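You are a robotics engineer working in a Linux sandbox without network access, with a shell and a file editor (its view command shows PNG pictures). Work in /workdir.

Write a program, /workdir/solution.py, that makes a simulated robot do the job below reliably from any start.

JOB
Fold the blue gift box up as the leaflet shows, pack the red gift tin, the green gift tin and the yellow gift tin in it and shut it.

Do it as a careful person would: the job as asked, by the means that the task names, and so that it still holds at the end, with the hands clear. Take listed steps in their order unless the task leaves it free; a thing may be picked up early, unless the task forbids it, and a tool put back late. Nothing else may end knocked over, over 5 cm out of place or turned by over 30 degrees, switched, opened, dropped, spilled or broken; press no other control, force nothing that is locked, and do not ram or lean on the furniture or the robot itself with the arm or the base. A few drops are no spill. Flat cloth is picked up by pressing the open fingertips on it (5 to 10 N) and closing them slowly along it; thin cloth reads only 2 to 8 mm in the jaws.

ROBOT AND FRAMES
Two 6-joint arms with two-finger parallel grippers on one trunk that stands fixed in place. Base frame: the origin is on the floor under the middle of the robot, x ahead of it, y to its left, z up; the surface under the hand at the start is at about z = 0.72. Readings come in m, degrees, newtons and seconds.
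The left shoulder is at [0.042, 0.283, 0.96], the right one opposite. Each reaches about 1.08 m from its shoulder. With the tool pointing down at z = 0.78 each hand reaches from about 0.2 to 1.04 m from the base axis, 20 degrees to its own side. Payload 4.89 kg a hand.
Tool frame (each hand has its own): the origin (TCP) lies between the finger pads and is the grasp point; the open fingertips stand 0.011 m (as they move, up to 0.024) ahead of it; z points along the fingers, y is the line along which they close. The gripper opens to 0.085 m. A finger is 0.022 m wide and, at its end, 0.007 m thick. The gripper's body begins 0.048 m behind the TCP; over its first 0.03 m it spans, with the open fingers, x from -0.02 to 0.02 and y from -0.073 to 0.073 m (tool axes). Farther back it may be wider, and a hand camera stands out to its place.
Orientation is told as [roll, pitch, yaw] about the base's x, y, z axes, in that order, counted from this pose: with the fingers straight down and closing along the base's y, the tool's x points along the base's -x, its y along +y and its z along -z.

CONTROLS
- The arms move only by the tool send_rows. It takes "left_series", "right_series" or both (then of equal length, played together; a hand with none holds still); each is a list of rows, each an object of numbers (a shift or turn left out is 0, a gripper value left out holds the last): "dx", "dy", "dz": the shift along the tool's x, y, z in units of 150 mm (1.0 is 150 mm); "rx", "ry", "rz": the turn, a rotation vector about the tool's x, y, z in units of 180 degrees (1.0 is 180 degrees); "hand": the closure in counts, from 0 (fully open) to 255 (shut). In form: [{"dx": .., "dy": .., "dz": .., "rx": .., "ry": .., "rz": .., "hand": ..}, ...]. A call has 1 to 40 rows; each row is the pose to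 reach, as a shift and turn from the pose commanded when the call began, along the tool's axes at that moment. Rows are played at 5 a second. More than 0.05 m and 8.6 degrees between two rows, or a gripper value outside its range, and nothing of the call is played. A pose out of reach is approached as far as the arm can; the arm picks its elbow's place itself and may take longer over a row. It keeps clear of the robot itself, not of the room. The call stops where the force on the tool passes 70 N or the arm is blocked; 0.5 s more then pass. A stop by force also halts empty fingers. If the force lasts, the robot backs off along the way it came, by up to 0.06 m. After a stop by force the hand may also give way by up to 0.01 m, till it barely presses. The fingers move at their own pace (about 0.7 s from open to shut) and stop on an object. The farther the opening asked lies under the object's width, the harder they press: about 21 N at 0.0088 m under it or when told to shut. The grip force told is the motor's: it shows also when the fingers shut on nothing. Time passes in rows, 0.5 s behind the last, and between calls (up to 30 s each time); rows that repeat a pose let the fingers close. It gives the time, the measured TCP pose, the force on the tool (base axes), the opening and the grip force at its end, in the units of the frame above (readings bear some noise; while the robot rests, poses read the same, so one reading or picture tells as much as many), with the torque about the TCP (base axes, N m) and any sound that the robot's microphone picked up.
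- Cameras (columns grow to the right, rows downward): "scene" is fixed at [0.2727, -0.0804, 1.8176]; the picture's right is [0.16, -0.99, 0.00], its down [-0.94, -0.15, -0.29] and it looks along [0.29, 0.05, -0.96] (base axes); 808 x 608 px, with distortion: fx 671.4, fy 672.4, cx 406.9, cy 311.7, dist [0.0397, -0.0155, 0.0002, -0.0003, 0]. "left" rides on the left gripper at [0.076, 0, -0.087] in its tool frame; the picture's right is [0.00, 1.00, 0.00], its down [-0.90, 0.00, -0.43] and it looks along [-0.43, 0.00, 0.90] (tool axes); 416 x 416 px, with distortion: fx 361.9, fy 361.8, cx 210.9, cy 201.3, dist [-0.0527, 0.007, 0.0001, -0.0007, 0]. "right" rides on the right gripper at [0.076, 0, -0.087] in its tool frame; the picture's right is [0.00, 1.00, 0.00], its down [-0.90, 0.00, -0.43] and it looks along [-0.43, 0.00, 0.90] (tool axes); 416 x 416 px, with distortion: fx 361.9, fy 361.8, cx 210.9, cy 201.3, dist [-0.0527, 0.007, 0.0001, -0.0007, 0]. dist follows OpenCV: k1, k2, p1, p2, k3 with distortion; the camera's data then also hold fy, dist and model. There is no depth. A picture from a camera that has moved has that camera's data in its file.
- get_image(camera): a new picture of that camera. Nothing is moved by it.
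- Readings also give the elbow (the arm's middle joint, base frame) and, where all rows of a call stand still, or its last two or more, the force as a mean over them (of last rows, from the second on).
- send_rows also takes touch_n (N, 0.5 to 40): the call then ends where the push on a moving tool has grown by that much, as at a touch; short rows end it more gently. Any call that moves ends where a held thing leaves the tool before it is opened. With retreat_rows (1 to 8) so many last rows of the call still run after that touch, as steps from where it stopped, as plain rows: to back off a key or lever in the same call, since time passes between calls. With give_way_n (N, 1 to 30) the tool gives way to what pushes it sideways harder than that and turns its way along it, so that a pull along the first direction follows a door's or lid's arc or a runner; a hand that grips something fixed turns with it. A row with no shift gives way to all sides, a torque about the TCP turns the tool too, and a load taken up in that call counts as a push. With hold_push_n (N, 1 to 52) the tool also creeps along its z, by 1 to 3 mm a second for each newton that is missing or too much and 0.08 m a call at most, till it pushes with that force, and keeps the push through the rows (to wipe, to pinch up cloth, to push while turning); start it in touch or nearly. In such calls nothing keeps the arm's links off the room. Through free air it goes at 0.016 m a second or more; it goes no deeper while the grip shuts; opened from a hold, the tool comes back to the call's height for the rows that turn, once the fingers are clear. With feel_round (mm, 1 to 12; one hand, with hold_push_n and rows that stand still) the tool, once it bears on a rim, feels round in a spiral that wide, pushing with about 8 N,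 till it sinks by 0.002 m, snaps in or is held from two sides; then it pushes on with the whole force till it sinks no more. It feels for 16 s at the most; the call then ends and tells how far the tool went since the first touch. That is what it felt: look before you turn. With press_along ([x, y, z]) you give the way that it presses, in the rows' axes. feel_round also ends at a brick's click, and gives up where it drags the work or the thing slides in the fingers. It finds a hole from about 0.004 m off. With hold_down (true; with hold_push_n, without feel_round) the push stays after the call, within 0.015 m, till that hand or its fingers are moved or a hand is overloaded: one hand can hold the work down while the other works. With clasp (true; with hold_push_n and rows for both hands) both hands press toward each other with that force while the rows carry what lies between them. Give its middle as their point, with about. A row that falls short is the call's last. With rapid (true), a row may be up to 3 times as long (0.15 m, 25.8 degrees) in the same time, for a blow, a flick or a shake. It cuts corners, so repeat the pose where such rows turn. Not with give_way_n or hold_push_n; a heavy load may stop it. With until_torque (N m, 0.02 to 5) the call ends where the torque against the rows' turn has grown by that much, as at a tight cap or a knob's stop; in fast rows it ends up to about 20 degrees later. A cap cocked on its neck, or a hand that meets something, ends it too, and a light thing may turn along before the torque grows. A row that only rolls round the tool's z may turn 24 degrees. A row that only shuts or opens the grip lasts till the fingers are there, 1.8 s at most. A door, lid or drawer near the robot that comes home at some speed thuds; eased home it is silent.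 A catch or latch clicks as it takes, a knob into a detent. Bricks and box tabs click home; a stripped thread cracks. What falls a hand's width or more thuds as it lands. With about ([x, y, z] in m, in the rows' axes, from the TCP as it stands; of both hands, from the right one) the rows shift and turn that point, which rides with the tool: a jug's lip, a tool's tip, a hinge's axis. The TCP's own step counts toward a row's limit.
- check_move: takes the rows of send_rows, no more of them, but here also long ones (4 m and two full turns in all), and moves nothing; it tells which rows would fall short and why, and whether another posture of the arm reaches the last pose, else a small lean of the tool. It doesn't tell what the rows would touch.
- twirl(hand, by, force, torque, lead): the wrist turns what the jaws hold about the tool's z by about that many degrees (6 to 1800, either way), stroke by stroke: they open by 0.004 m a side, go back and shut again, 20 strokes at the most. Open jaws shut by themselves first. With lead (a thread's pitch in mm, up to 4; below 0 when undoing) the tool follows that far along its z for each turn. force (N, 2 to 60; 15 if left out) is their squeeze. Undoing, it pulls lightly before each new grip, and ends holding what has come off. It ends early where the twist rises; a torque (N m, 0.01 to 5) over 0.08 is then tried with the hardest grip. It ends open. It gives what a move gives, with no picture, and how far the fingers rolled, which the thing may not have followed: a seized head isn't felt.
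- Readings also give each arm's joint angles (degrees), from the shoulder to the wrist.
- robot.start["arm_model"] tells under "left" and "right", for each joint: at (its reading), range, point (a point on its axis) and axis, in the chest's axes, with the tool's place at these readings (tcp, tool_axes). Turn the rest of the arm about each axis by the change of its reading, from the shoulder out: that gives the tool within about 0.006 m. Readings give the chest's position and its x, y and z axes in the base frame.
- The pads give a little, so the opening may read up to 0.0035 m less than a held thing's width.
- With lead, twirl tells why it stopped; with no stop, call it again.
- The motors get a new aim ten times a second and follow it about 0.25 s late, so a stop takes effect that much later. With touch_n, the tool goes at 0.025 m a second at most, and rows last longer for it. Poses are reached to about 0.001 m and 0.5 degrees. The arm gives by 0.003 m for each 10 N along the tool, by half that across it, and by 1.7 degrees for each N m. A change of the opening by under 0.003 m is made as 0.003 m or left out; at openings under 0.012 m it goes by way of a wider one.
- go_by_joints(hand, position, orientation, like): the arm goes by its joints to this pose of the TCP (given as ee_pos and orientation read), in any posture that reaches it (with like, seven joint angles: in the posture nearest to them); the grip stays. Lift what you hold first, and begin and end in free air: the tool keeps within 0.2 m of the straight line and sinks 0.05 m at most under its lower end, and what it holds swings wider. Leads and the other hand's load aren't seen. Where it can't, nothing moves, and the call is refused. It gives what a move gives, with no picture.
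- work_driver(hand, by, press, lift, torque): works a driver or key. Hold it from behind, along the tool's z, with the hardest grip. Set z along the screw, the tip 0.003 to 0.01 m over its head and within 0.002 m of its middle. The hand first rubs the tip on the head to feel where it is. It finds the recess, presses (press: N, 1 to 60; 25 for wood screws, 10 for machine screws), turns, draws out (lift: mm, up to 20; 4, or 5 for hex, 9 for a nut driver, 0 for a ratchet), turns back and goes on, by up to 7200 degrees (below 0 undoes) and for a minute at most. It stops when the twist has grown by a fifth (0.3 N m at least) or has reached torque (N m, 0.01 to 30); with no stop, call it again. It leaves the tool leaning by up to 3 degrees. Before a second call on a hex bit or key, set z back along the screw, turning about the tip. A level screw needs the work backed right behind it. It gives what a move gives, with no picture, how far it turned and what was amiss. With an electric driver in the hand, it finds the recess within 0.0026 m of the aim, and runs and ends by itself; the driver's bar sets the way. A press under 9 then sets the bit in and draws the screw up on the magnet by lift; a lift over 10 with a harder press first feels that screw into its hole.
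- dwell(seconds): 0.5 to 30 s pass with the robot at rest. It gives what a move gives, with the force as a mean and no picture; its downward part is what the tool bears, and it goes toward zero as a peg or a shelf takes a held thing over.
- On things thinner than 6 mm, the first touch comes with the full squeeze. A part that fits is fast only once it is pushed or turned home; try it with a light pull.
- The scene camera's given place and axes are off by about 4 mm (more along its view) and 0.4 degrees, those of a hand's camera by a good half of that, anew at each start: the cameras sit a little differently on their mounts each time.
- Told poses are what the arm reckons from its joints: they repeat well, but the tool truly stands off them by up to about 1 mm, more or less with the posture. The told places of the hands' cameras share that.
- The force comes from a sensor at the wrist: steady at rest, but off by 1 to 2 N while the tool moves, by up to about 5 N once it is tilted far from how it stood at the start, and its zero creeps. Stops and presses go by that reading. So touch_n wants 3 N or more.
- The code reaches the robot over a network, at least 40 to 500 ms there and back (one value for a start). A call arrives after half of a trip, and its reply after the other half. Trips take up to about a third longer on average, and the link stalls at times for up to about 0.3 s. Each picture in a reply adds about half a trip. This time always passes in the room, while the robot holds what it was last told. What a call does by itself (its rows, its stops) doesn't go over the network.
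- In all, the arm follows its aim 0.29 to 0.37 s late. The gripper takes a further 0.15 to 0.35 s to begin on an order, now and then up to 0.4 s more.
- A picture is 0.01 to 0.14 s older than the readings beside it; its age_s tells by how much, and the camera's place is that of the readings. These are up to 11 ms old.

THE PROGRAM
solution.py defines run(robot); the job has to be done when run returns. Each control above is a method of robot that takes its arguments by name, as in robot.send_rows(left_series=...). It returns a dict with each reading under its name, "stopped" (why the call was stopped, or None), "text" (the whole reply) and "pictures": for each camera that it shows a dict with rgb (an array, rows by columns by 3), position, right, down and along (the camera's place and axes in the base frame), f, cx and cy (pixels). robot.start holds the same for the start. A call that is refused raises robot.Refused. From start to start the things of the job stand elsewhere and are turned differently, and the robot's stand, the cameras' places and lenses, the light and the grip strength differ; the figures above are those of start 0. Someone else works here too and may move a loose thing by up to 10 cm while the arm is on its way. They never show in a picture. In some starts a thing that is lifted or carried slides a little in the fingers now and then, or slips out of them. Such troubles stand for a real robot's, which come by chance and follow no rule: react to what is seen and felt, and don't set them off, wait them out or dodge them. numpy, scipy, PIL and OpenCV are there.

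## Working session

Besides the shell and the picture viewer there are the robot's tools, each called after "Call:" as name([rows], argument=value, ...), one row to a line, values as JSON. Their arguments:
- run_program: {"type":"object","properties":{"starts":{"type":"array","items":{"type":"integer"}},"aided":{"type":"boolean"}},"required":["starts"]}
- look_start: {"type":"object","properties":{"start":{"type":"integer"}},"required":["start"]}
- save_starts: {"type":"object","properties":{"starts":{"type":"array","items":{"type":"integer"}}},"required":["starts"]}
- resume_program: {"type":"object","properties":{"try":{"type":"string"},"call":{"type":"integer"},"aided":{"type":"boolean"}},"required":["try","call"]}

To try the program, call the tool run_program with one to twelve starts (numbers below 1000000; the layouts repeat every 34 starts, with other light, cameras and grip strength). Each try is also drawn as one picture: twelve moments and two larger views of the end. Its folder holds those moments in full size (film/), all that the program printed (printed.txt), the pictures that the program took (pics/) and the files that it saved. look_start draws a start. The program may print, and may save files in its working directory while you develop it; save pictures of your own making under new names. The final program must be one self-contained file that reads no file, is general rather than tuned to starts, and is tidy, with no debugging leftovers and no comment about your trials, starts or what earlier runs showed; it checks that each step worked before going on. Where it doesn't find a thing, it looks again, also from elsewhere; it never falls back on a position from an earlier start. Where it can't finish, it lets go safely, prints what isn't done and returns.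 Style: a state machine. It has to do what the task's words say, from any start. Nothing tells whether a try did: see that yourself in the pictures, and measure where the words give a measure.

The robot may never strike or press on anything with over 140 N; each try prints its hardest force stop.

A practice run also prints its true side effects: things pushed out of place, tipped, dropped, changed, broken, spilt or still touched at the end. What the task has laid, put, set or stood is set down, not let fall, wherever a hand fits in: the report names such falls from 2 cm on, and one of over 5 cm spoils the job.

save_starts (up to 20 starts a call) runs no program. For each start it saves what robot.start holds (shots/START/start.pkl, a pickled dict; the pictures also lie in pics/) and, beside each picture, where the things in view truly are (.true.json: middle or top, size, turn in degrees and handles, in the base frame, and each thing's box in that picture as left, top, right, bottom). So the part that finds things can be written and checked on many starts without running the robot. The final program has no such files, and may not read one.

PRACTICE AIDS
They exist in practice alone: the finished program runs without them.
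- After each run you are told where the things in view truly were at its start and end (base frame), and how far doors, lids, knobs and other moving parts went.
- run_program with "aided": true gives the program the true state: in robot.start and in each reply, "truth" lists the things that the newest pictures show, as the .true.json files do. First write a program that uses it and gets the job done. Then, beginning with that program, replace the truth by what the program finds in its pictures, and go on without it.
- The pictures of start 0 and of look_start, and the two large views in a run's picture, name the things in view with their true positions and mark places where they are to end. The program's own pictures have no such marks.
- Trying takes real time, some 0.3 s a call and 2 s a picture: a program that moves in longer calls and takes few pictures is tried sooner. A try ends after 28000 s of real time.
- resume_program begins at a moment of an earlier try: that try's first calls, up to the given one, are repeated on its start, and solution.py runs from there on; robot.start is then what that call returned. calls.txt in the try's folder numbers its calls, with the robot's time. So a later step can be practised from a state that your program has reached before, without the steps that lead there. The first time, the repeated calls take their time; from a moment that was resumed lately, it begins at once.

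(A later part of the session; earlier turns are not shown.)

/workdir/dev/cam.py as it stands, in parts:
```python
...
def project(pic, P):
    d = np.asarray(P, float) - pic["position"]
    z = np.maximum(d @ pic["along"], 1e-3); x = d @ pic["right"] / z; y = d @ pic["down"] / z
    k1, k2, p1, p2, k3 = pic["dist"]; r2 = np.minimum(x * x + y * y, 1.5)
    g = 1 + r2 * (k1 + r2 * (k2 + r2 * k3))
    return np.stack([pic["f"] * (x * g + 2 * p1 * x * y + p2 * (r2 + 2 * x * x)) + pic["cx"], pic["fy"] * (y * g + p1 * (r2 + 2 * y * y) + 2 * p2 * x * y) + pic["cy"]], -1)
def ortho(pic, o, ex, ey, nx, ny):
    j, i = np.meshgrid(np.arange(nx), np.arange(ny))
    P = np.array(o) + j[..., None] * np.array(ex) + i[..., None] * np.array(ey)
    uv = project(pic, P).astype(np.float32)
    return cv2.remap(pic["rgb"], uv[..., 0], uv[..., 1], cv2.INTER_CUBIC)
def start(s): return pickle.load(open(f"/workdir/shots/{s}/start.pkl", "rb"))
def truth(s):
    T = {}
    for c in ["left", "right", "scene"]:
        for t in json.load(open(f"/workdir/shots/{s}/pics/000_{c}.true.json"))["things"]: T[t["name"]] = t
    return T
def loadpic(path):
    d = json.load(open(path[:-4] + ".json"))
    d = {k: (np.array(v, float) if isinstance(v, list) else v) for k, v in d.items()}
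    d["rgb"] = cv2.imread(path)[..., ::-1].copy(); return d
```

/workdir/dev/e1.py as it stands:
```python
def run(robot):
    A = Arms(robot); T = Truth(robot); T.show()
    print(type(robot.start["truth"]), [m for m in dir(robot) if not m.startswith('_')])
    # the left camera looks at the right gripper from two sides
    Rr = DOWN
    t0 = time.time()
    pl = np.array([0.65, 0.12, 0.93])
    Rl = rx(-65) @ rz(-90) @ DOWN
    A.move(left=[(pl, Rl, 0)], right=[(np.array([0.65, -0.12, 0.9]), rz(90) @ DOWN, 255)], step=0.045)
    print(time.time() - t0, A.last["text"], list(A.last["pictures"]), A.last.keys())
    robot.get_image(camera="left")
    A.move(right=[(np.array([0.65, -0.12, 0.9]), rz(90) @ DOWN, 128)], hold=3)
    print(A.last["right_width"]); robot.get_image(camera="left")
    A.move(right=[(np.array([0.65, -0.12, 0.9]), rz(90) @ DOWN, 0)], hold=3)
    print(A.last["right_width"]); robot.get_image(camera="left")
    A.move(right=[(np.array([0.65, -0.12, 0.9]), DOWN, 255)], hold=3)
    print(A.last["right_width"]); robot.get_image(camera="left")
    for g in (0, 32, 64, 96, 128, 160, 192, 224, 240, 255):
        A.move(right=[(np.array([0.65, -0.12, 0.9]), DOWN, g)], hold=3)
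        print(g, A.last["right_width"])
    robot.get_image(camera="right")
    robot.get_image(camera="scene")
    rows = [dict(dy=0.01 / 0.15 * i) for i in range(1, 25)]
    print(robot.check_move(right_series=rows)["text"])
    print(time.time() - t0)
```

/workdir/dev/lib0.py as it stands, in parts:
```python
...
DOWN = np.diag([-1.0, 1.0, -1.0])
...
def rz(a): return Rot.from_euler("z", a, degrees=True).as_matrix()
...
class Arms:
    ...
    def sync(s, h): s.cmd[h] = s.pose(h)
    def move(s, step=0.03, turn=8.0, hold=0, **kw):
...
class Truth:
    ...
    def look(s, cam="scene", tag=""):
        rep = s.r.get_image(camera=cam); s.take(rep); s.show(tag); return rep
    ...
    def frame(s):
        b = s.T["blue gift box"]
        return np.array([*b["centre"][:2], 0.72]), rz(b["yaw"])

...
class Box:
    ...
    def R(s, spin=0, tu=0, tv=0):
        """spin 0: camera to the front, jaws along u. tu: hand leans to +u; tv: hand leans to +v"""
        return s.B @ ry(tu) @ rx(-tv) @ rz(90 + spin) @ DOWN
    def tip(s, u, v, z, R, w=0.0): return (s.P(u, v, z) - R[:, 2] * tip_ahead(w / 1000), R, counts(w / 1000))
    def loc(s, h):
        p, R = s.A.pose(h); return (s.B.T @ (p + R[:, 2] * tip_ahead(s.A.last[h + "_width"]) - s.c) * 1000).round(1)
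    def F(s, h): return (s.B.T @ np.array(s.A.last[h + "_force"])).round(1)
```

View /workdir/v/a.png

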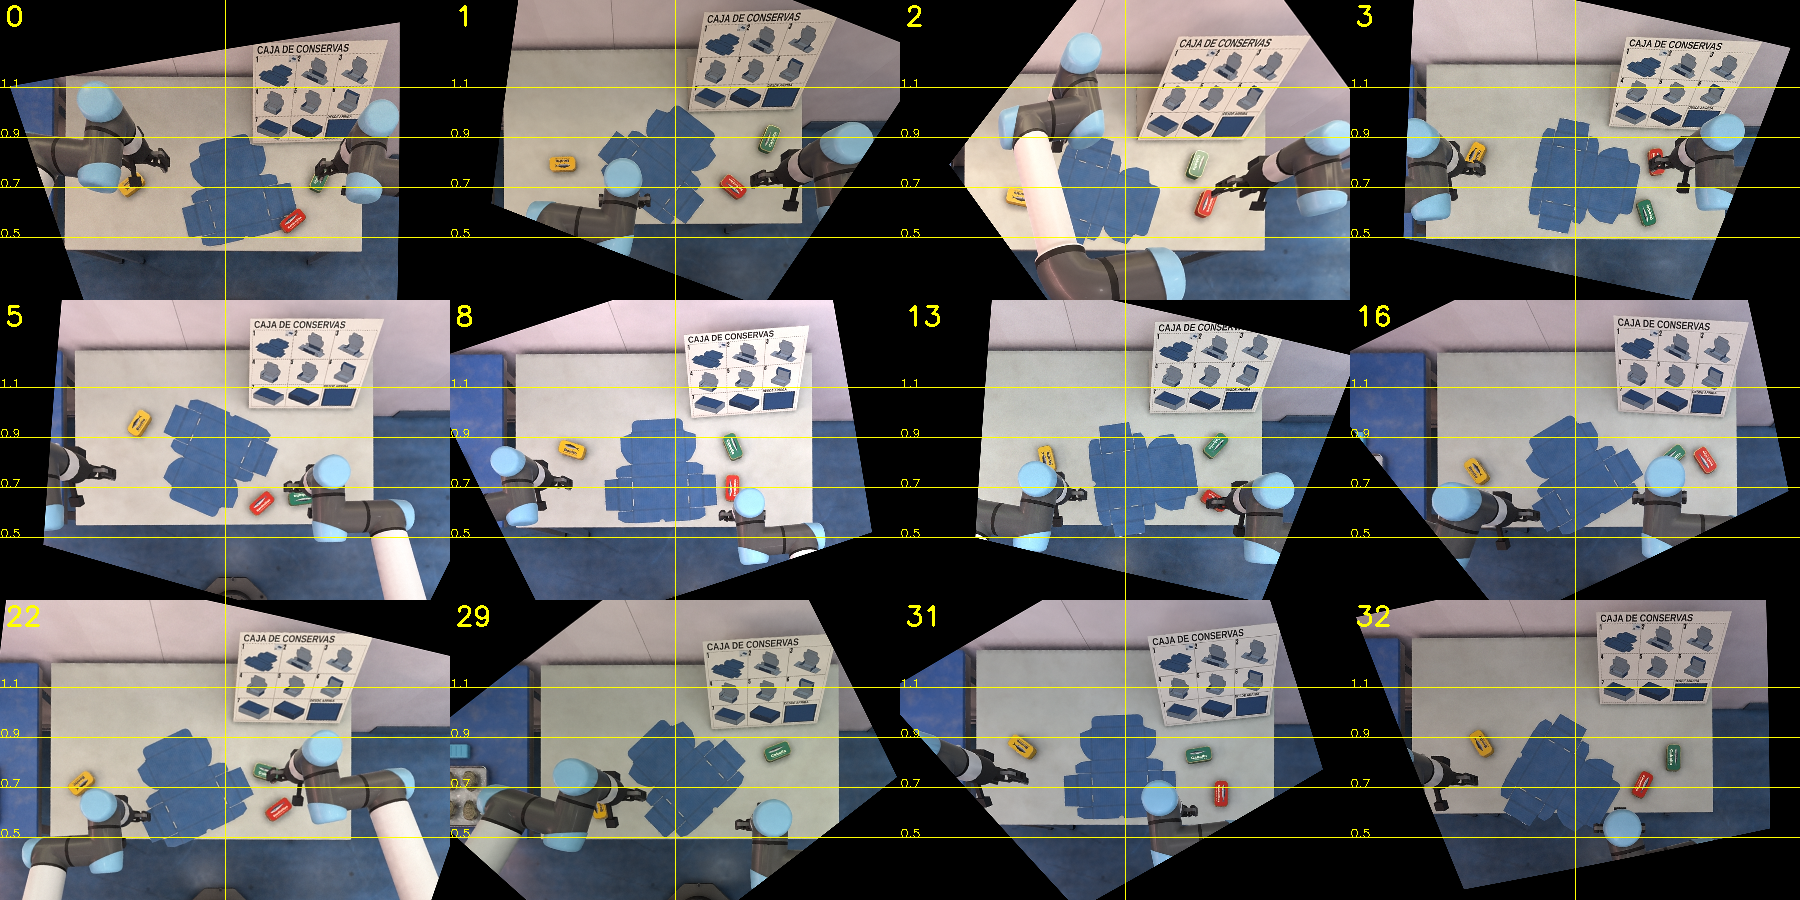

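```bash
cd /workdir/dev && cat > e4.py <<'EOF'
def run(robot):
    A = Arms(robot); T = Truth(robot)
    X = Box(A, T.frame()[0], -86.7); tip = X.tip; loc = X.loc; F = X.F
    RH = X.R(90, 35); RL = X.R(0, 0, -45)
    A.move(right=[tip(40, 15, 60, RH, 85)], step=0.045)
    A.move(right=[tip(40, 15, 15, RH, 85)])
    A.move(right=[tip(40, 15, 2, RH, 85)], step=0.004, hold=2)
    print("hold", loc("right"), F("right"))
    A.move(right=[tip(40, -15, 2, RH, 85)], step=0.006); print(loc("right"), F("right"))
    A.move(right=[tip(40, -45, 2, RH, 85)], step=0.006); print(loc("right"), F("right"))
    A.move(right=[tip(40, -45, 15, RH, 85)], step=0.006); print(loc("right"), F("right"))
    T.look(tag="dragged")
    b = T.T["blue gift box"]; X.c = np.array([*b["centre"][:2], 0.72]); X.B = rz(b["yaw"])
    A.move(right=[tip(50, 15, 15, RH, 85)], step=0.01)
    A.move(right=[tip(50, 15, -2, RH, 85)], step=0.004, hold=2); print(loc("right"), F("right"))
    A.move(left=[tip(-28, -160, 60, RL), tip(-28, -150, -25, RL), tip(-28, -112, -25, RL)], hold=2); F0 = F("left"); print(loc("left"), F0)
    # upper leading edge of the tip: 11 mm along -x
    def edge(v, z): return tip(-28, v - 7.8, z - 7.8, RL)
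    def arc(a, r=40): return edge(-66.1 - r * np.cos(np.radians(a)) - 0.8*np.sin(np.radians(a)), 0.8 + r * np.sin(np.radians(a)) - 0.8*np.cos(np.radians(a)))
    prev = -3
    def go(a):
        nonlocal prev
        A.move(left=[arc(x) for x in np.linspace(prev, a, int(abs(a - prev) / 6) + 2)[1:]], hold=3); prev = a
        f = F("left") - F0; n = np.array([0, np.sin(np.radians(a)), np.cos(np.radians(a))])
        return f"{a}: f {f.round(1)} n {f @ n:.2f}"
    for a in (-3, 2, 5, 10, 15, 20, 30, 45): print(go(a))
    T.look(tag="45"); T.look(tag=go(0))
    for a in (45, 60, 75, 90): print(go(a))
    T.look(tag="90"); T.look(tag=go(10)); robot.dwell(seconds=15); T.look(tag="15s")
    for a in (60, 75, 90, 105, 120): print(go(a))
    T.look(tag="120"); T.look(tag=go(30)); robot.dwell(seconds=15); T.look(tag="15s")
    A.move(right=[tip(50, 25, 15, RH, 85), tip(50, 45, 15, RH, 85), tip(50, 45, -2, RH, 85)], step=0.005)
    for a in (90, 120, 135): print(go(a))
    T.look(tag="135"); T.look(tag=go(30)); robot.dwell(seconds=30); T.look(tag="30s")
EOF
cat lib0.py e4.py > ../solution.py
```

```text
(no output)
```

Call:
run_program(starts=[31], aided=true)

```text
start 31: the program ran to its end; ended at 148 s after 49 calls; force stops 0; side effects: tin gift is still touched; tin gift back is still touched; picture: runs/008_start31/film.png
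truly, at the start (base frame, m): blue gift box middle [0.694, 0.019, 0.721], turned -87.0 degrees; red gift tin middle [0.671, -0.384, 0.731], turned 179.0 degrees; blue gift box inside top [0.698, 0.02, 0.722], turned -87.0 degrees; green gift tin middle [0.825, -0.295, 0.731], turned -81.0 degrees; yellow gift tin middle [0.856, 0.404, 0.731], turned 53.0 degrees; blue gift box right front ear middle [0.61, -0.127, 0.721], turned to -0.0 degrees (shut 90.0, open 0.0); blue gift box left inner wall middle [0.685, 0.217, 0.721], turned to 0.0 degrees (shut 90.0, open 0.0); blue gift box right inner wall middle [0.703, -0.179, 0.721], turned to 0.0 degrees (shut 90.0, open 0.0); blue gift box left wall top middle [0.686, 0.189, 0.721], turned to 0.0 degrees (shut 90.0, open 0.0); blue gift box right wall top middle [0.701, -0.151, 0.721], turned to 0.0 degrees (shut 90.0, open 0.0); blue gift box left outer wall middle [0.687, 0.161, 0.721], turned to 0.0 degrees (shut 90.0, open 0.0); blue gift box right outer wall middle [0.7, -0.122, 0.721], turned to 0.0 degrees (shut 90.0, open 0.0); blue gift box left front ear middle [0.597, 0.158, 0.721], turned to -0.0 degrees (shut 90.0, open 0.0); blue gift box left back ear middle [0.778, 0.166, 0.721], turned to 0.0 degrees (shut 90.0, open 0.0); blue gift box front wall middle [0.602, 0.015, 0.721], turned to 0.0 degrees (shut 90.0, open 0.0); blue gift box right back ear middle [0.791, -0.119, 0.721], turned to 0.0 degrees (shut 90.0, open 0.0)
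truly, at the end (base frame, m): blue gift box middle [0.654, 0.016, 0.721], turned -91.0 degrees; red gift tin middle [0.671, -0.384, 0.731], turned 179.0 degrees; blue gift box inside top [0.658, 0.016, 0.722], turned -91.0 degrees; green gift tin middle [0.825, -0.295, 0.731], turned -81.0 degrees; yellow gift tin middle [0.856, 0.404, 0.731], turned 53.0 degrees; blue gift box front wall middle [0.577, 0.018, 0.744], turned to 65.3 degrees (shut 90.0, open 0.0); blue gift box back wall middle [0.746, 0.014, 0.721], turned to -0.0 degrees (shut 90.0, open 0.0); blue gift box right outer wall middle [0.651, -0.126, 0.721], turned to 0.0 degrees (shut 90.0, open 0.0); blue gift box right back ear middle [0.741, -0.128, 0.721], turned to 0.0 degrees (shut 90.0, open 0.0); blue gift box left front ear middle [0.581, 0.161, 0.743], turned to 0.0 degrees (shut 90.0, open 0.0); blue gift box right front ear middle [0.574, -0.124, 0.743], turned to -0.0 degrees (shut 90.0, open 0.0); blue gift box lid middle [0.837, 0.012, 0.721], turned to 0.0 degrees (shut 90.0, open 0.0); blue gift box right inner wall middle [0.649, -0.182, 0.721], turned to -0.0 degrees (shut 90.0, open 0.0); blue gift box right lid wing middle [0.837, -0.115, 0.721], turned to 0.0 degrees (shut 90.0, open 0.0); blue gift box left outer wall middle [0.657, 0.158, 0.721], turned to 0.0 degrees (shut 90.0, open 0.0); blue gift box left back ear middle [0.748, 0.157, 0.721], turned to 0.0 degrees (shut 90.0, open 0.0)
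truly, parts that move: blue gift box right front ear turns from 90 (shut) to 0 (open) degrees: -0 at the start, -0 to -0 on the way, -0 at the end; blue gift box left inner wall turns from 90 (shut) to 0 (open) degrees: 0 at the start, 0 to 0 on the way, 0 at the end; blue gift box right inner wall turns from 90 (shut) to 0 (open) degrees: 0 at the start, 0 to 0 on the way, -0 at the end; blue gift box left wall top turns from 90 (shut) to 0 (open) degrees: 0 at the start, 0 to 0 on the way, -0 at the end; blue gift box right wall top turns from 90 (shut) to 0 (open) degrees: 0 at the start, 0 to 0 on the way, -0 at the end; blue gift box left outer wall turns from 90 (shut) to 0 (open) degrees: 0 at the start, 0 to 0.1 on the way, 0 at the end; blue gift box right outer wall turns from 90 (shut) to 0 (open) degrees: 0 at the start, 0 to 0 on the way, 0 at the end; blue gift box left front ear turns from 90 (shut) to 0 (open) degrees: -0 at the start, -0 to -0 on the way, 0 at the end
hold [40.1 14.8  7.3] [ 0.1 -2.9 11.1]
[ 40.5 -12.4   6.5] [1.  3.3 8.1]
[ 40.8 -43.    6.7] [2.  3.3 8.1]
[ 40.4 -44.8  14.8] [ 0.6 -0.6 -0.8]
dragged ([0.646, 0.018, 0.721], -88.0, 0) {}
[49.8 15.   7.1] [ 0.4 -5.9 20.4]
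[ -28.5 -112.4  -25.1] [-1.   1.3 -1.4]
-3: f [-0.5 -0.5 -0.3] n -0.27
2: f [-0.8 -1.1 -3.2] n -3.24
5: f [-1.1 -0.8 -2.9] n -2.96
10: f [-0.3 -0.7 -2.9] n -2.98
15: f [-1.6 -1.5 -3.6] n -3.87
20: f [ 0.  -1.  -2.9] n -3.07
30: f [-0.1 -0.9 -2. ] n -2.18
45: f [-1.5 -0.6 -2. ] n -1.84
45 ([0.646, 0.018, 0.721], -89.0, 0) {'fw': 43.4}
0: f [-0.4  0.6  0.5] n 0.50 ([0.646, 0.018, 0.721], -89.0, 0) {'fw': 20.0}
45: f [-1.7 -0.7 -2.6] n -2.33
60: f [ 0.4 -3.  -2.4] n -3.80
75: f [ 0.6 -2.8 -1.1] n -2.99
90: f [-0.4 -3.1 -0.8] n -3.10
90 ([0.647, 0.018, 0.721], -89.0, 0) {'fw': 86.3}
10: f [-0.5  0.3  0.3] n 0.35 ([0.647, 0.018, 0.721], -89.0, 0) {'fw': 44.2}
15s ([0.647, 0.018, 0.721], -89.0, 0) {'fw': 44.2}
60: f [ 0.5 -0.7 -0.6] n -0.91
75: f [-1.5 -1.1  0.1] n -1.04
90: f [-0.2 -2.2  1.9] n -2.20
105: f [ 0.4 -5.2  1.8] n -5.49
120: f [ -1.8 -12.4   9.6] n -15.54
120 ([0.653, 0.016, 0.721], -91.0, 0) {'fw': 99.4}
30: f [-0.1  0.5  0.2] n 0.42 ([0.653, 0.016, 0.721], -91.0, 0) {'fw': 55.3}
15s ([0.653, 0.016, 0.721], -91.0, 0) {'fw': 55.2}
90: f [ 0.1 -1.4  0. ] n -1.40
120: f [-1.8 -1.9  1.1] n -2.20
135: f [ 0.3 -1.7  2.6] n -3.04
135 ([0.654, 0.016, 0.721], -91.0, 0) {'fw': 120.4}
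30: f [0.2 0.3 0. ] n 0.15 ([0.654, 0.016, 0.721], -91.0, 0) {'fw': 65.3}
30s ([0.654, 0.016, 0.721], -91.0, 0) {'fw': 65.3}
```

```bash
cd /workdir/dev && cat > e5.py <<'EOF'
def run(robot):
    A = Arms(robot); T = Truth(robot)
    X = Box(A, [0.654, 0.016, 0.72], -91); tip = X.tip; loc = X.loc; F = X.F
    RH = X.R(90, 35); RL = X.R(0, 0, -45); RV = X.R(0, 0, -10)
    def edge(v, z): return tip(-28, v - 7.8, z - 7.8, RL)
    def arc(a, r=40): return edge(-66.1 - r * np.cos(np.radians(a)) - 0.8*np.sin(np.radians(a)), 0.8 + r * np.sin(np.radians(a)) - 0.8*np.cos(np.radians(a)))
    p, R = A.cmd["right"]; A.move(right=[(p + [0, 0, 0.03], R)], hold=2); A.sync("right")
    A.move(right=[tip(70, 60, 20, RH, 85), tip(70, 60, -2, RH, 85)], step=0.005)
    def to(a, r=40):
        a = np.radians(a); return tip(-28, -66.1 - r * np.cos(a) - 11, 2 + r * np.sin(a), X.R(0))
    A.move(left=[arc(a) for a in (50, 70, 90)] , step=0.01)
    for top in (135, 150, 160, 170, 176, 182):
        A.move(left=[tip(-28, -90, 35, X.R(0))] + [to(a) for a in np.linspace(90, top, 10)], step=0.01, hold=2)
        T.look("left", f"{top} {loc('left')} {F('left')}")
        A.move(left=[to(a) for a in np.linspace(top, 90, 6)] + [tip(-28, -110, 35, X.R(0))], step=0.01, hold=2)
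        T.look("left", f"  released")
    robot.dwell(seconds=30); T.look("left", "30 s")
EOF
cat lib0.py e5.py > ../solution.py
```

```text
(no output)
```

Call:
resume_program(try="runs/008_start31", call=49, aided=true)

```text
start 31: the program ran to its end; ended at 236 s after 29 calls; force stops 1, the hardest at 70 N; side effects: tin gift is still touched; tin gift back is still touched; picture: runs/009_start31/film.png
truly, at the start (base frame, m): blue gift box middle [0.694, 0.019, 0.721], turned -87.0 degrees; red gift tin middle [0.671, -0.384, 0.731], turned 179.0 degrees; blue gift box inside top [0.698, 0.02, 0.722], turned -87.0 degrees; green gift tin middle [0.825, -0.295, 0.731], turned -81.0 degrees; yellow gift tin middle [0.856, 0.404, 0.731], turned 53.0 degrees; blue gift box right front ear middle [0.61, -0.127, 0.721], turned to -0.0 degrees (shut 90.0, open 0.0); blue gift box left inner wall middle [0.685, 0.217, 0.721], turned to 0.0 degrees (shut 90.0, open 0.0); blue gift box right inner wall middle [0.703, -0.179, 0.721], turned to 0.0 degrees (shut 90.0, open 0.0); blue gift box left wall top middle [0.686, 0.189, 0.721], turned to 0.0 degrees (shut 90.0, open 0.0); blue gift box right wall top middle [0.701, -0.151, 0.721], turned to 0.0 degrees (shut 90.0, open 0.0); blue gift box left outer wall middle [0.687, 0.161, 0.721], turned to 0.0 degrees (shut 90.0, open 0.0); blue gift box right outer wall middle [0.7, -0.122, 0.721], turned to 0.0 degrees (shut 90.0, open 0.0); blue gift box left front ear middle [0.597, 0.158, 0.721], turned to -0.0 degrees (shut 90.0, open 0.0); blue gift box left back ear middle [0.778, 0.166, 0.721], turned to 0.0 degrees (shut 90.0, open 0.0); blue gift box front wall middle [0.602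, 0.015, 0.721], turned to 0.0 degrees (shut 90.0, open 0.0); blue gift box right back ear middle [0.791, -0.119, 0.721], turned to 0.0 degrees (shut 90.0, open 0.0)
truly, at the end (base frame, m): blue gift box middle [0.66, 0.016, 0.721], turned -93.0 degrees; red gift tin middle [0.671, -0.384, 0.731], turned 179.0 degrees; blue gift box inside top [0.664, 0.016, 0.722], turned -93.0 degrees; green gift tin middle [0.825, -0.295, 0.731], turned -81.0 degrees; yellow gift tin middle [0.856, 0.404, 0.731], turned 53.0 degrees; blue gift box front wall middle [0.598, 0.02, 0.747], turned to 96.8 degrees (shut 90.0, open 0.0); blue gift box right back ear middle [0.744, -0.131, 0.721], turned to 0.9 degrees (shut 90.0, open 0.0); blue gift box back wall middle [0.752, 0.012, 0.721], turned to -0.0 degrees (shut 90.0, open 0.0); blue gift box right outer wall middle [0.653, -0.125, 0.721], turned to 0.5 degrees (shut 90.0, open 0.0); blue gift box right wall top middle [0.652, -0.154, 0.721], turned to -0.0 degrees (shut 90.0, open 0.0); blue gift box left front ear middle [0.585, 0.155, 0.748], turned to -42.5 degrees (shut 90.0, open 0.0); blue gift box right lid wing middle [0.84, -0.12, 0.721], turned to 0.1 degrees (shut 90.0, open 0.0); blue gift box lid middle [0.843, 0.007, 0.721], turned to 0.0 degrees (shut 90.0, open 0.0); blue gift box right front ear middle [0.571, -0.114, 0.748], turned to -42.5 degrees (shut 90.0, open 0.0); blue gift box left outer wall middle [0.668, 0.158, 0.721], turned to 0.1 degrees (shut 90.0, open 0.0); blue gift box left wall top middle [0.669, 0.186, 0.721], turned to -0.0 degrees (shut 90.0, open 0.0)
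truly, parts that move: blue gift box right front ear turns from 90 (shut) to 0 (open) degrees: -0 at the start, -78.6 to -0 on the way, -42.5 at the end; blue gift box left inner wall turns from 90 (shut) to 0 (open) degrees: 0 at the start, 0 to 0 on the way, 0 at the end; blue gift box right inner wall turns from 90 (shut) to 0 (open) degrees: 0 at the start, 0 to 0 on the way, -0 at the end; blue gift box left wall top turns from 90 (shut) to 0 (open) degrees: 0 at the start, 0 to 0 on the way, -0 at the end; blue gift box right wall top turns from 90 (shut) to 0 (open) degrees: 0 at the start, 0 to 0 on the way, -0 at the end; blue gift box left outer wall turns from 90 (shut) to 0 (open) degrees: 0 at the start, 0 to 0.1 on the way, 0.1 at the end; blue gift box right outer wall turns from 90 (shut) to 0 (open) degrees: 0 at the start, 0 to 0.6 on the way, 0.5 at the end; blue gift box left front ear turns from 90 (shut) to 0 (open) degrees: -0 at the start, -78.6 to -0 on the way, -42.5 at the end
135 [-28.3 -48.6  30.9] [ 0.7 -0.6  2.9] ([0.654, 0.016, 0.721], -91.0, 0) {'fw': 134.0}
  released ([0.654, 0.016, 0.721], -91.0, 0) {'fw': 73.2}
150 [-28.1 -42.8  23.7] [-0.8 -5.   6.8] ([0.655, 0.016, 0.721], -91.0, 0) {'fw': 146.6, 'lfe': -19.1, 'rfe': -19.1}
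  released ([0.655, 0.016, 0.721], -91.0, 0) {'fw': 80.9, 'lfe': -5.8, 'rfe': -5.8}
  stopped: stopped in row 15 (right hand): the force on the tool passed its limit at 70 N (the readings are from after the stop); the commanded pose is now the measured one
160 [-28.3 -41.   24. ] [ 0.7 -1.   5.1] ([0.657, 0.016, 0.721], -92.0, 0) {'fw': 146.0, 'rbe': 0.9, 'row': 0.6, 'lfe': -21.2, 'rfe': -21.2}
  released ([0.657, 0.016, 0.721], -92.0, 0) {'fw': 84.0, 'rbe': 0.9, 'row': 0.6, 'lfe': -7.8, 'rfe': -7.8}
170 [-27.5 -37.4  13.1] [-0.6 -1.1 12.4] ([0.659, 0.016, 0.721], -93.0, 0) {'fw': 162.4, 'rbe': 0.9, 'row': 0.5, 'lfe': -71.7, 'rfe': -71.7}
  released ([0.66, 0.016, 0.721], -93.0, 0) {'fw': 90.4, 'rbe': 0.9, 'row': 0.5, 'lfe': -34.8, 'rfe': -34.8}
176 [-27.7 -37.8  10.6] [-1.9 -6.6 17.7] ([0.66, 0.016, 0.721], -93.0, 0) {'fw': 163.9, 'rbe': 0.9, 'row': 0.5, 'lfe': -76.0, 'rfe': -76.0}
  released ([0.66, 0.016, 0.721], -93.0, 0) {'fw': 94.5, 'rbe': 0.9, 'row': 0.5, 'lfe': -39.6, 'rfe': -39.6}
182 [-27.8 -37.6   9.8] [-2.6 -9.7 25.7] ([0.66, 0.016, 0.721], -93.0, 0) {'fw': 165.0, 'rbe': 0.9, 'row': 0.5, 'lfe': -78.6, 'rfe': -78.6}
  released ([0.66, 0.016, 0.721], -93.0, 0) {'fw': 96.8, 'rbe': 0.9, 'row': 0.5, 'lfe': -42.5, 'rfe': -42.5}
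30 s ([0.66, 0.016, 0.721], -93.0, 0) {'fw': 96.8, 'rbe': 0.9, 'row': 0.5, 'lfe': -42.5, 'rfe': -42.5}
```

```bash
cd /workdir/dev && cat > e6.py <<'EOF'
def run(robot):
    A = Arms(robot); T = Truth(robot)
    X = Box(A, T.frame()[0], -86.7); tip = X.tip; loc = X.loc; F = X.F
    RH = X.R(90, 35); RL = X.R(0)
    A.move(right=[tip(150, 0, 60, RH, 85)], left=[tip(-150, 0, 60, RL)], step=0.045)
    A.move(right=[tip(150, 0, 15, RH, 85)], left=[tip(-150, 0, 15, RL)], hold=3); F0 = F("left"); print(F0)
    A.move(right=[tip(150, 0, -8, RH, 85)], step=0.004, hold=2); print("hold", F("right"))
    A.move(left=[tip(-150, 0, -1, RL)], step=0.004, hold=3); print(loc("left"), F("left") - F0)
    for u in (-145, -140, -130, -120):
        A.move(left=[tip(u, 0, -1, RL)], step=0.002, hold=0); print("pad on card", loc("left"), F("left") - F0)
    A.move(left=[tip(-120, 0, 10, RL), tip(-290, 0, 10, RL)]); A.move(left=[tip(-290, 0, -3, RL)], step=0.004, hold=3)
    for u in (-285, -280, -270):
        A.move(left=[tip(u, 0, -3, RL)], step=0.002); print("pad on table", loc("left"), F("left") - F0)
    A.move(left=[tip(-270, 0, 60, RL)], right=[tip(150, 0, 30, RH, 85)]); T.look()
    RV = X.R(0)
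    A.move(right=[tip(0, 60, 30, RV, 85)], left=[tip(-350, 0, 150, RL)], hold=3); F0 = F("right")
    A.move(right=[tip(0, 60, -5, RV, 85)], step=0.004, hold=3); print(loc("right"), F("right") - F0)
    for v in (50, 30, 0):
        A.move(right=[tip(0, v, -5, RV, 85)], step=0.004); T.look("right", f"drag {loc('right')} {F('right') - F0}")
    A.move(right=[tip(0, 0, 20, RV, 85)]); T.look("right")
    b = T.T["blue gift box"]; X.c = np.array([*b["centre"][:2], 0.72]); X.B = rz(b["yaw"])
    RH = X.R(90, 50); RL = X.R(0, 0, -45)
    A.move(right=[tip(80, 45, 25, RH, 85)], step=0.02)
    A.move(right=[tip(80, 45, -1, RH, 85)], step=0.004, hold=2); print(loc("right"), F("right"))
    A.move(left=[tip(-48, -160, 60, RL), tip(-48, -150, -25, RL), tip(-48, -112, -25, RL)], hold=2); F0 = F("left")
    def edge(v, z): return tip(-48, v - 7.8, z - 7.8, RL)
    def arc(a, r=40): return edge(-66.1 - r * np.cos(np.radians(a)) - 0.8*np.sin(np.radians(a)), 0.8 + r * np.sin(np.radians(a)) - 0.8*np.cos(np.radians(a)))
    def go(a, b):
        A.move(left=[arc(x) for x in np.linspace(a, b, int(abs(a - b) / 10) + 2)[1:]])
    go(-5, 120); T.look("left", f"in {F('left') - F0}"); go(120, 50); T.look("left", "rest")
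    for i in range(4): go(50, 120); go(120, 50); T.look("left", "cycle")
    go(50, 120); T.look("left", f"in {F('left') - F0}")
    for i in range(2): robot.dwell(seconds=30)
    go(120, 50); T.look("left", "after 60 s held")
EOF
cat lib0.py e6.py > ../solution.py
```

```text
(no output)
```

Call:
run_program(starts=[31], aided=true)

```text
start 31: the program ran to its end; ended at 150 s after 50 calls; force stops 0; side effects: tin gift is still touched; tin gift back is still touched; picture: runs/010_start31/film.png
truly, at the start (base frame, m): blue gift box middle [0.694, 0.019, 0.721], turned -87.0 degrees; red gift tin middle [0.671, -0.384, 0.731], turned 179.0 degrees; blue gift box inside top [0.698, 0.02, 0.722], turned -87.0 degrees; green gift tin middle [0.825, -0.295, 0.731], turned -81.0 degrees; yellow gift tin middle [0.856, 0.404, 0.731], turned 53.0 degrees; blue gift box right front ear middle [0.61, -0.127, 0.721], turned to -0.0 degrees (shut 90.0, open 0.0); blue gift box left inner wall middle [0.685, 0.217, 0.721], turned to 0.0 degrees (shut 90.0, open 0.0); blue gift box right inner wall middle [0.703, -0.179, 0.721], turned to 0.0 degrees (shut 90.0, open 0.0); blue gift box left wall top middle [0.686, 0.189, 0.721], turned to 0.0 degrees (shut 90.0, open 0.0); blue gift box right wall top middle [0.701, -0.151, 0.721], turned to 0.0 degrees (shut 90.0, open 0.0); blue gift box left outer wall middle [0.687, 0.161, 0.721], turned to 0.0 degrees (shut 90.0, open 0.0); blue gift box right outer wall middle [0.7, -0.122, 0.721], turned to 0.0 degrees (shut 90.0, open 0.0); blue gift box left front ear middle [0.597, 0.158, 0.721], turned to -0.0 degrees (shut 90.0, open 0.0); blue gift box left back ear middle [0.778, 0.166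, 0.721], turned to 0.0 degrees (shut 90.0, open 0.0); blue gift box front wall middle [0.602, 0.015, 0.721], turned to 0.0 degrees (shut 90.0, open 0.0); blue gift box right back ear middle [0.791, -0.119, 0.721], turned to 0.0 degrees (shut 90.0, open 0.0)
truly, at the end (base frame, m): blue gift box middle [0.637, 0.016, 0.721], turned -87.0 degrees; red gift tin middle [0.671, -0.384, 0.731], turned 179.0 degrees; blue gift box inside top [0.641, 0.016, 0.722], turned -87.0 degrees; green gift tin middle [0.825, -0.295, 0.731], turned -81.0 degrees; yellow gift tin middle [0.856, 0.404, 0.731], turned 53.0 degrees; blue gift box front wall middle [0.562, 0.012, 0.745], turned to 68.2 degrees (shut 90.0, open 0.0); blue gift box right back ear middle [0.734, -0.123, 0.721], turned to 0.0 degrees (shut 90.0, open 0.0); blue gift box right outer wall middle [0.644, -0.126, 0.721], turned to 0.0 degrees (shut 90.0, open 0.0); blue gift box right wall top middle [0.645, -0.154, 0.721], turned to 0.8 degrees (shut 90.0, open 0.0); blue gift box back wall middle [0.729, 0.02, 0.721], turned to -0.0 degrees (shut 90.0, open 0.0); blue gift box left front ear middle [0.556, 0.155, 0.744], turned to 0.0 degrees (shut 90.0, open 0.0); blue gift box right inner wall middle [0.646, -0.182, 0.721], turned to -0.0 degrees (shut 90.0, open 0.0); blue gift box right front ear middle [0.569, -0.13, 0.744], turned to 0.0 degrees (shut 90.0, open 0.0); blue gift box right lid wing middle [0.829, -0.103, 0.721], turned to 0.0 degrees (shut 90.0, open 0.0); blue gift box left outer wall middle [0.631, 0.158, 0.721], turned to 0.0 degrees (shut 90.0, open 0.0); blue gift box lid middle [0.82, 0.024, 0.721], turned to 0.0 degrees (shut 90.0, open 0.0)
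truly, parts that move: blue gift box right front ear turns from 90 (shut) to 0 (open) degrees: -0 at the start, -0 to -0 on the way, 0 at the end; blue gift box left inner wall turns from 90 (shut) to 0 (open) degrees: 0 at the start, 0 to 0 on the way, 0 at the end; blue gift box right inner wall turns from 90 (shut) to 0 (open) degrees: 0 at the start, 0 to 0 on the way, -0 at the end; blue gift box left wall top turns from 90 (shut) to 0 (open) degrees: 0 at the start, 0 to 0.1 on the way, 0.1 at the end; blue gift box right wall top turns from 90 (shut) to 0 (open) degrees: 0 at the start, 0 to 0.8 on the way, 0.8 at the end; blue gift box left outer wall turns from 90 (shut) to 0 (open) degrees: 0 at the start, 0 to 0 on the way, 0 at the end; blue gift box right outer wall turns from 90 (shut) to 0 (open) degrees: 0 at the start, -0.1 to 0 on the way, 0 at the end; blue gift box left front ear turns from 90 (shut) to 0 (open) degrees: -0 at the start, -0 to -0 on the way, 0 at the end
[-0.3 -0.3  0.1]
hold [ -0.9 -10.3  34.6]
[-150.1   -0.6    1.9] [ 0.5 -2.5  5.6]
pad on card [-145.9    0.2    1.8] [-2.9 -0.5  6.1]
pad on card [-140.9    0.2    1.7] [-3.7 -0.1  5.1]
pad on card [-131.1   -0.6    1.6] [-2.8  0.3  4.3]
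pad on card [-121.3   -0.4    1.7] [-2.2  0.1  4.1]
pad on table [-286.3    0.8   -0.2] [-3.6 -0.9  4.5]
pad on table [-280.8    1.    -0.3] [-3.5 -1.1  5.3]
pad on table [-271.3    0.6   -0. ] [-3.5 -0.5  5.6]
 ([0.694, 0.019, 0.721], -87.0, 0) {'rwt': 0.8}
[-0.5 60.8  1. ] [ 1.4 -3.8 12.5]
drag [-0.1 53.1  0.8] [ 0.6  3.7 10.1] ([0.686, 0.019, 0.721], -87.0, 0) {'rwt': 0.8}
drag [-0.3 32.5  1. ] [ 0.5  4.  10.8] ([0.666, 0.018, 0.721], -87.0, 0) {'rwt': 0.8}
drag [0.1 2.6 0.7] [0.2 4.  8.4] ([0.637, 0.016, 0.721], -87.0, 0) {'rwt': 0.8}
 ([0.636, 0.016, 0.721], -87.0, 0) {'rwt': 0.8}
[80.3 45.8  9.2] [-0.7 -4.2 23.4]
in [-0.1 -2.3  2.2] ([0.637, 0.016, 0.721], -88.0, 0) {'fw': 115.5, 'rwt': 0.8}
rest ([0.637, 0.016, 0.721], -88.0, 0) {'fw': 59.3, 'rwt': 0.8}
cycle ([0.637, 0.016, 0.721], -88.0, 0) {'fw': 61.9, 'rwt': 0.8}
cycle ([0.637, 0.016, 0.721], -88.0, 0) {'fw': 63.5, 'rwt': 0.8}
cycle ([0.637, 0.016, 0.721], -87.0, 0) {'fw': 64.8, 'rwt': 0.8}
cycle ([0.637, 0.016, 0.721], -87.0, 0) {'fw': 65.7, 'rwt': 0.8}
in [ 0.7 -1.7  2. ] ([0.637, 0.016, 0.721], -87.0, 0) {'fw': 115.3, 'rwt': 0.8}
after 60 s held ([0.637, 0.016, 0.721], -87.0, 0) {'fw': 68.2, 'rwt': 0.8}
```

```bash
cd /workdir/dev && python3 - <<'EOF'
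from cam import *
res=0.5
def patch(s,cam,c,a):
    u=np.array([np.cos(a),np.sin(a),0]);v=np.array([-np.sin(a),np.cos(a),0])
    o=np.array([c[0],c[1],0.7216])-0.25*u+0.32*v
    return ortho(start(s)['pictures'][cam],o,u*res/1000,-v*res/1000,1001,921).astype(np.float32)
ims=[]
for s in [3,5,6,8,10,13,15,16,18,19,20,21,28,29,33,32,25,7]:
    b=truth(s)['blue gift box']; im=patch(s,'scene',b['centre'],np.radians(b['yaw']))
    g=im[...,0]; g=(g-np.percentile(g,20))/(np.percentile(g,80)-np.percentile(g,20)); ims.append(np.clip(g,-0.5,1.2).astype(np.float32))
ref=np.median(ims,0).astype(np.float32)
for it in range(2):
    al=[];Ws=[]
    for g in ims:
        W=np.eye(2,3,dtype=np.float32)
        _,W=cv2.findTransformECC(cv2.GaussianBlur(ref,(0,0),4-2*it),cv2.GaussianBlur(g,(0,0),4-2*it),W,cv2.MOTION_EUCLIDEAN,(3,60,1e-5),None,1)
        al.append(cv2.warpAffine(g,W,(1001,921),flags=cv2.INTER_LINEAR|cv2.WARP_INVERSE_MAP,borderMode=cv2.BORDER_REPLICATE))
    ref=np.median(al,0).astype(np.float32)
np.save('ref.npy',ref)
def cross(p):
    m=p>0.5; i=np.where(m[1:]!=m[:-1])[0]; return i+(0.5-p[i])/(p[i+1]-p[i])
for v in (-112,-100,-90,-75,-55,-33,0,33,55,75,90,100,112,125,130,140,150,160,170,180,200,220,230,240,245,255,280,290):
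    print('v',v,(cross(ref[int((320-v)/res)])*res-250).round(1))
for u in (-220,-200,-180,-170,-160,-150,-140,-120,-112,-100,-50,0,50,100,140,200):
    print('u',u,(320-cross(ref[:,int((u+250)/res)])*res).round(1))
im=cv2.cvtColor((np.clip((ref+0.25)/0.9,0,1)*255).astype(np.uint8),cv2.COLOR_GRAY2BGR)
cv2.imwrite('../v/a.png',cv2.resize(im,None,fx=1.2,fy=1.2))
EOF
```

```text
v -112 [-170.2 -161.7   -7.4    6.5  155.3]
v -100 [-201.7 -176.2  174.7]
v -90 [-227.7 -176.3  174.7]
v -75 [-175.9  174.6]
v -55 [-224.1  222.4]
v -33 [-224.7 -114.2 -110.4  108.3  112.1  222.5]
v 0 [-224.3  221.9]
v 33 [-225.3 -114.5 -111.   108.2  111.7  222.1]
v 55 [-224.8  221.5]
v 75 [-177.   173.7]
v 90 [-177.   173.5]
v 100 [-173.8  172.3]
v 112 [-146.6  149.5]
v 125 [-125.1  120. ]
v 130 [-129.9  125. ]
v 140 [-137.2  132.4]
v 150 [-142.9  138.2]
v 160 [-147.9  143.3]
v 170 [-152.4  147.5]
v 180 [-153.7  149.2]
v 200 [-153.7  149.2]
v 220 [-153.7  149.2]
v 230 [-140.7  140.1]
v 240 [-113.2  111.8]
v 245 [-110.   105.6]
v 255 [-105.9  100.9]
v 280 [-103.4   99.1]
v 290 [-94.   89.6]
u -220 [ 58.4 -64.1 -92.8]
u -200 [  59.9  -65.1 -100.9]
u -180 [  61.1  -66.  -108.9]
u -170 [ 102.    64.4   62.8  -67.2  -70.7 -107.6 -112.2 -116.2 -122.2 -122.6
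 -124.5]
u -160 [ 107.4 -113.1 -130.5]
u -150 [ 226.7  164.6  111.7 -117.3 -133.7]
u -140 [ 230.2  144.4  112.6 -117.9 -134. ]
u -120 [ 237.6  121.3  114.1 -119.2]
u -112 [ 240.7  118.3  116.4   46.    19.   -23.7  -51.2 -121. ]
u -100 [ 285.5 -120.8]
u -50 [ 292.7 -120.2]
u 0 [ 293.  -109.4]
u 50 [ 293.1 -119.6]
u 100 [ 276.3 -119.4]
u 140 [ 230.   152.9  113.3 -116. ]
u 200 [ 61.2 -63. ]
```

View /workdir/v/a.png

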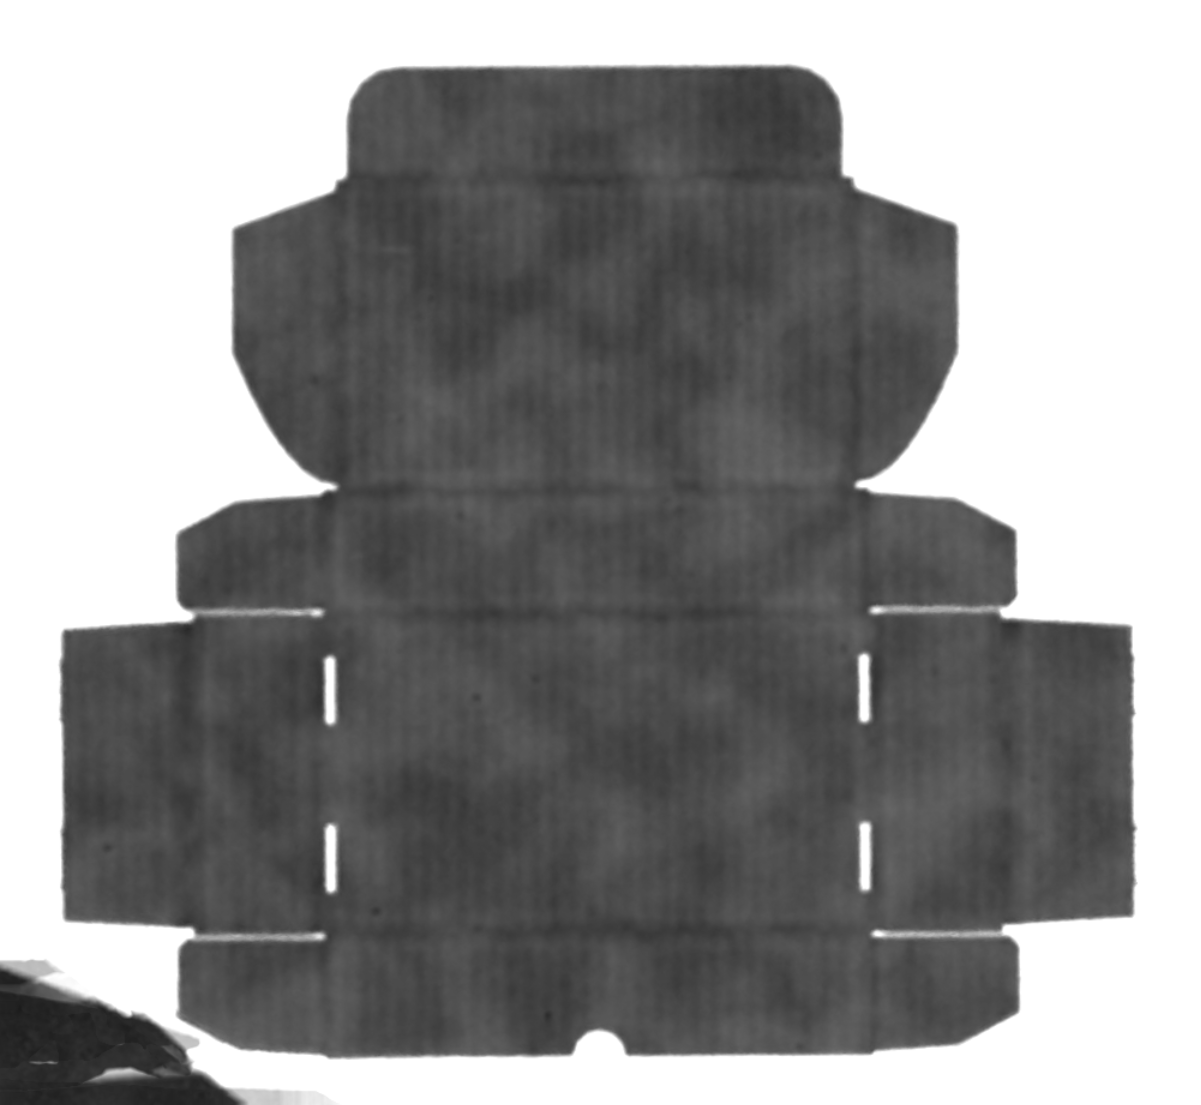

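```bash
cd /workdir/dev && python3 - <<'EOF'
from cam import *
from lib0 import *
ims=[]
for n,R,ax,off in (('002',rz(90)@DOWN,1,0.011),('007',rz(90)@DOWN,1,0.011),('010',DOWN,0,0.0)):
    pic=loadpic(f'../runs/003_start31/pics/{n}_left.png')
    p=np.array([0.6502,-0.1201,0.8995]); res=0.0004
    nrm=R[:,1-ax]; nrm=nrm*np.sign(nrm@(pic['position']-p))
    o=p+nrm*off-0.11*R[:,ax]-0.17*R[:,2]
    im=ortho(pic,o,R[:,ax]*res,R[:,2]*res,551,521)
    im=(255*(im/255.)**0.5).astype(np.uint8)
    for k in range(-100,101,20):
        x=int((k+110)/0.4); cv2.line(im,(x,0),(x,520),(255,255,0) if k==0 else (0,200,0),1); cv2.putText(im,str(k),(x+2,515),0,0.35,(255,255,0))
    for k in range(-160,31,20):
        y=int((k+170)/0.4); cv2.line(im,(0,y),(550,y),(255,255,0) if k==0 else (0,200,0),1); cv2.putText(im,str(k),(2,y-2),0,0.35,(255,255,0))
    ims.append(im); print(pic['position'])
cv2.imwrite('../v/a.png',np.hstack(ims)[...,::-1])
EOF
```

```text
[0.649  0.2319 0.8976]
[0.6491 0.2318 0.8976]
[0.6491 0.2318 0.8976]
```

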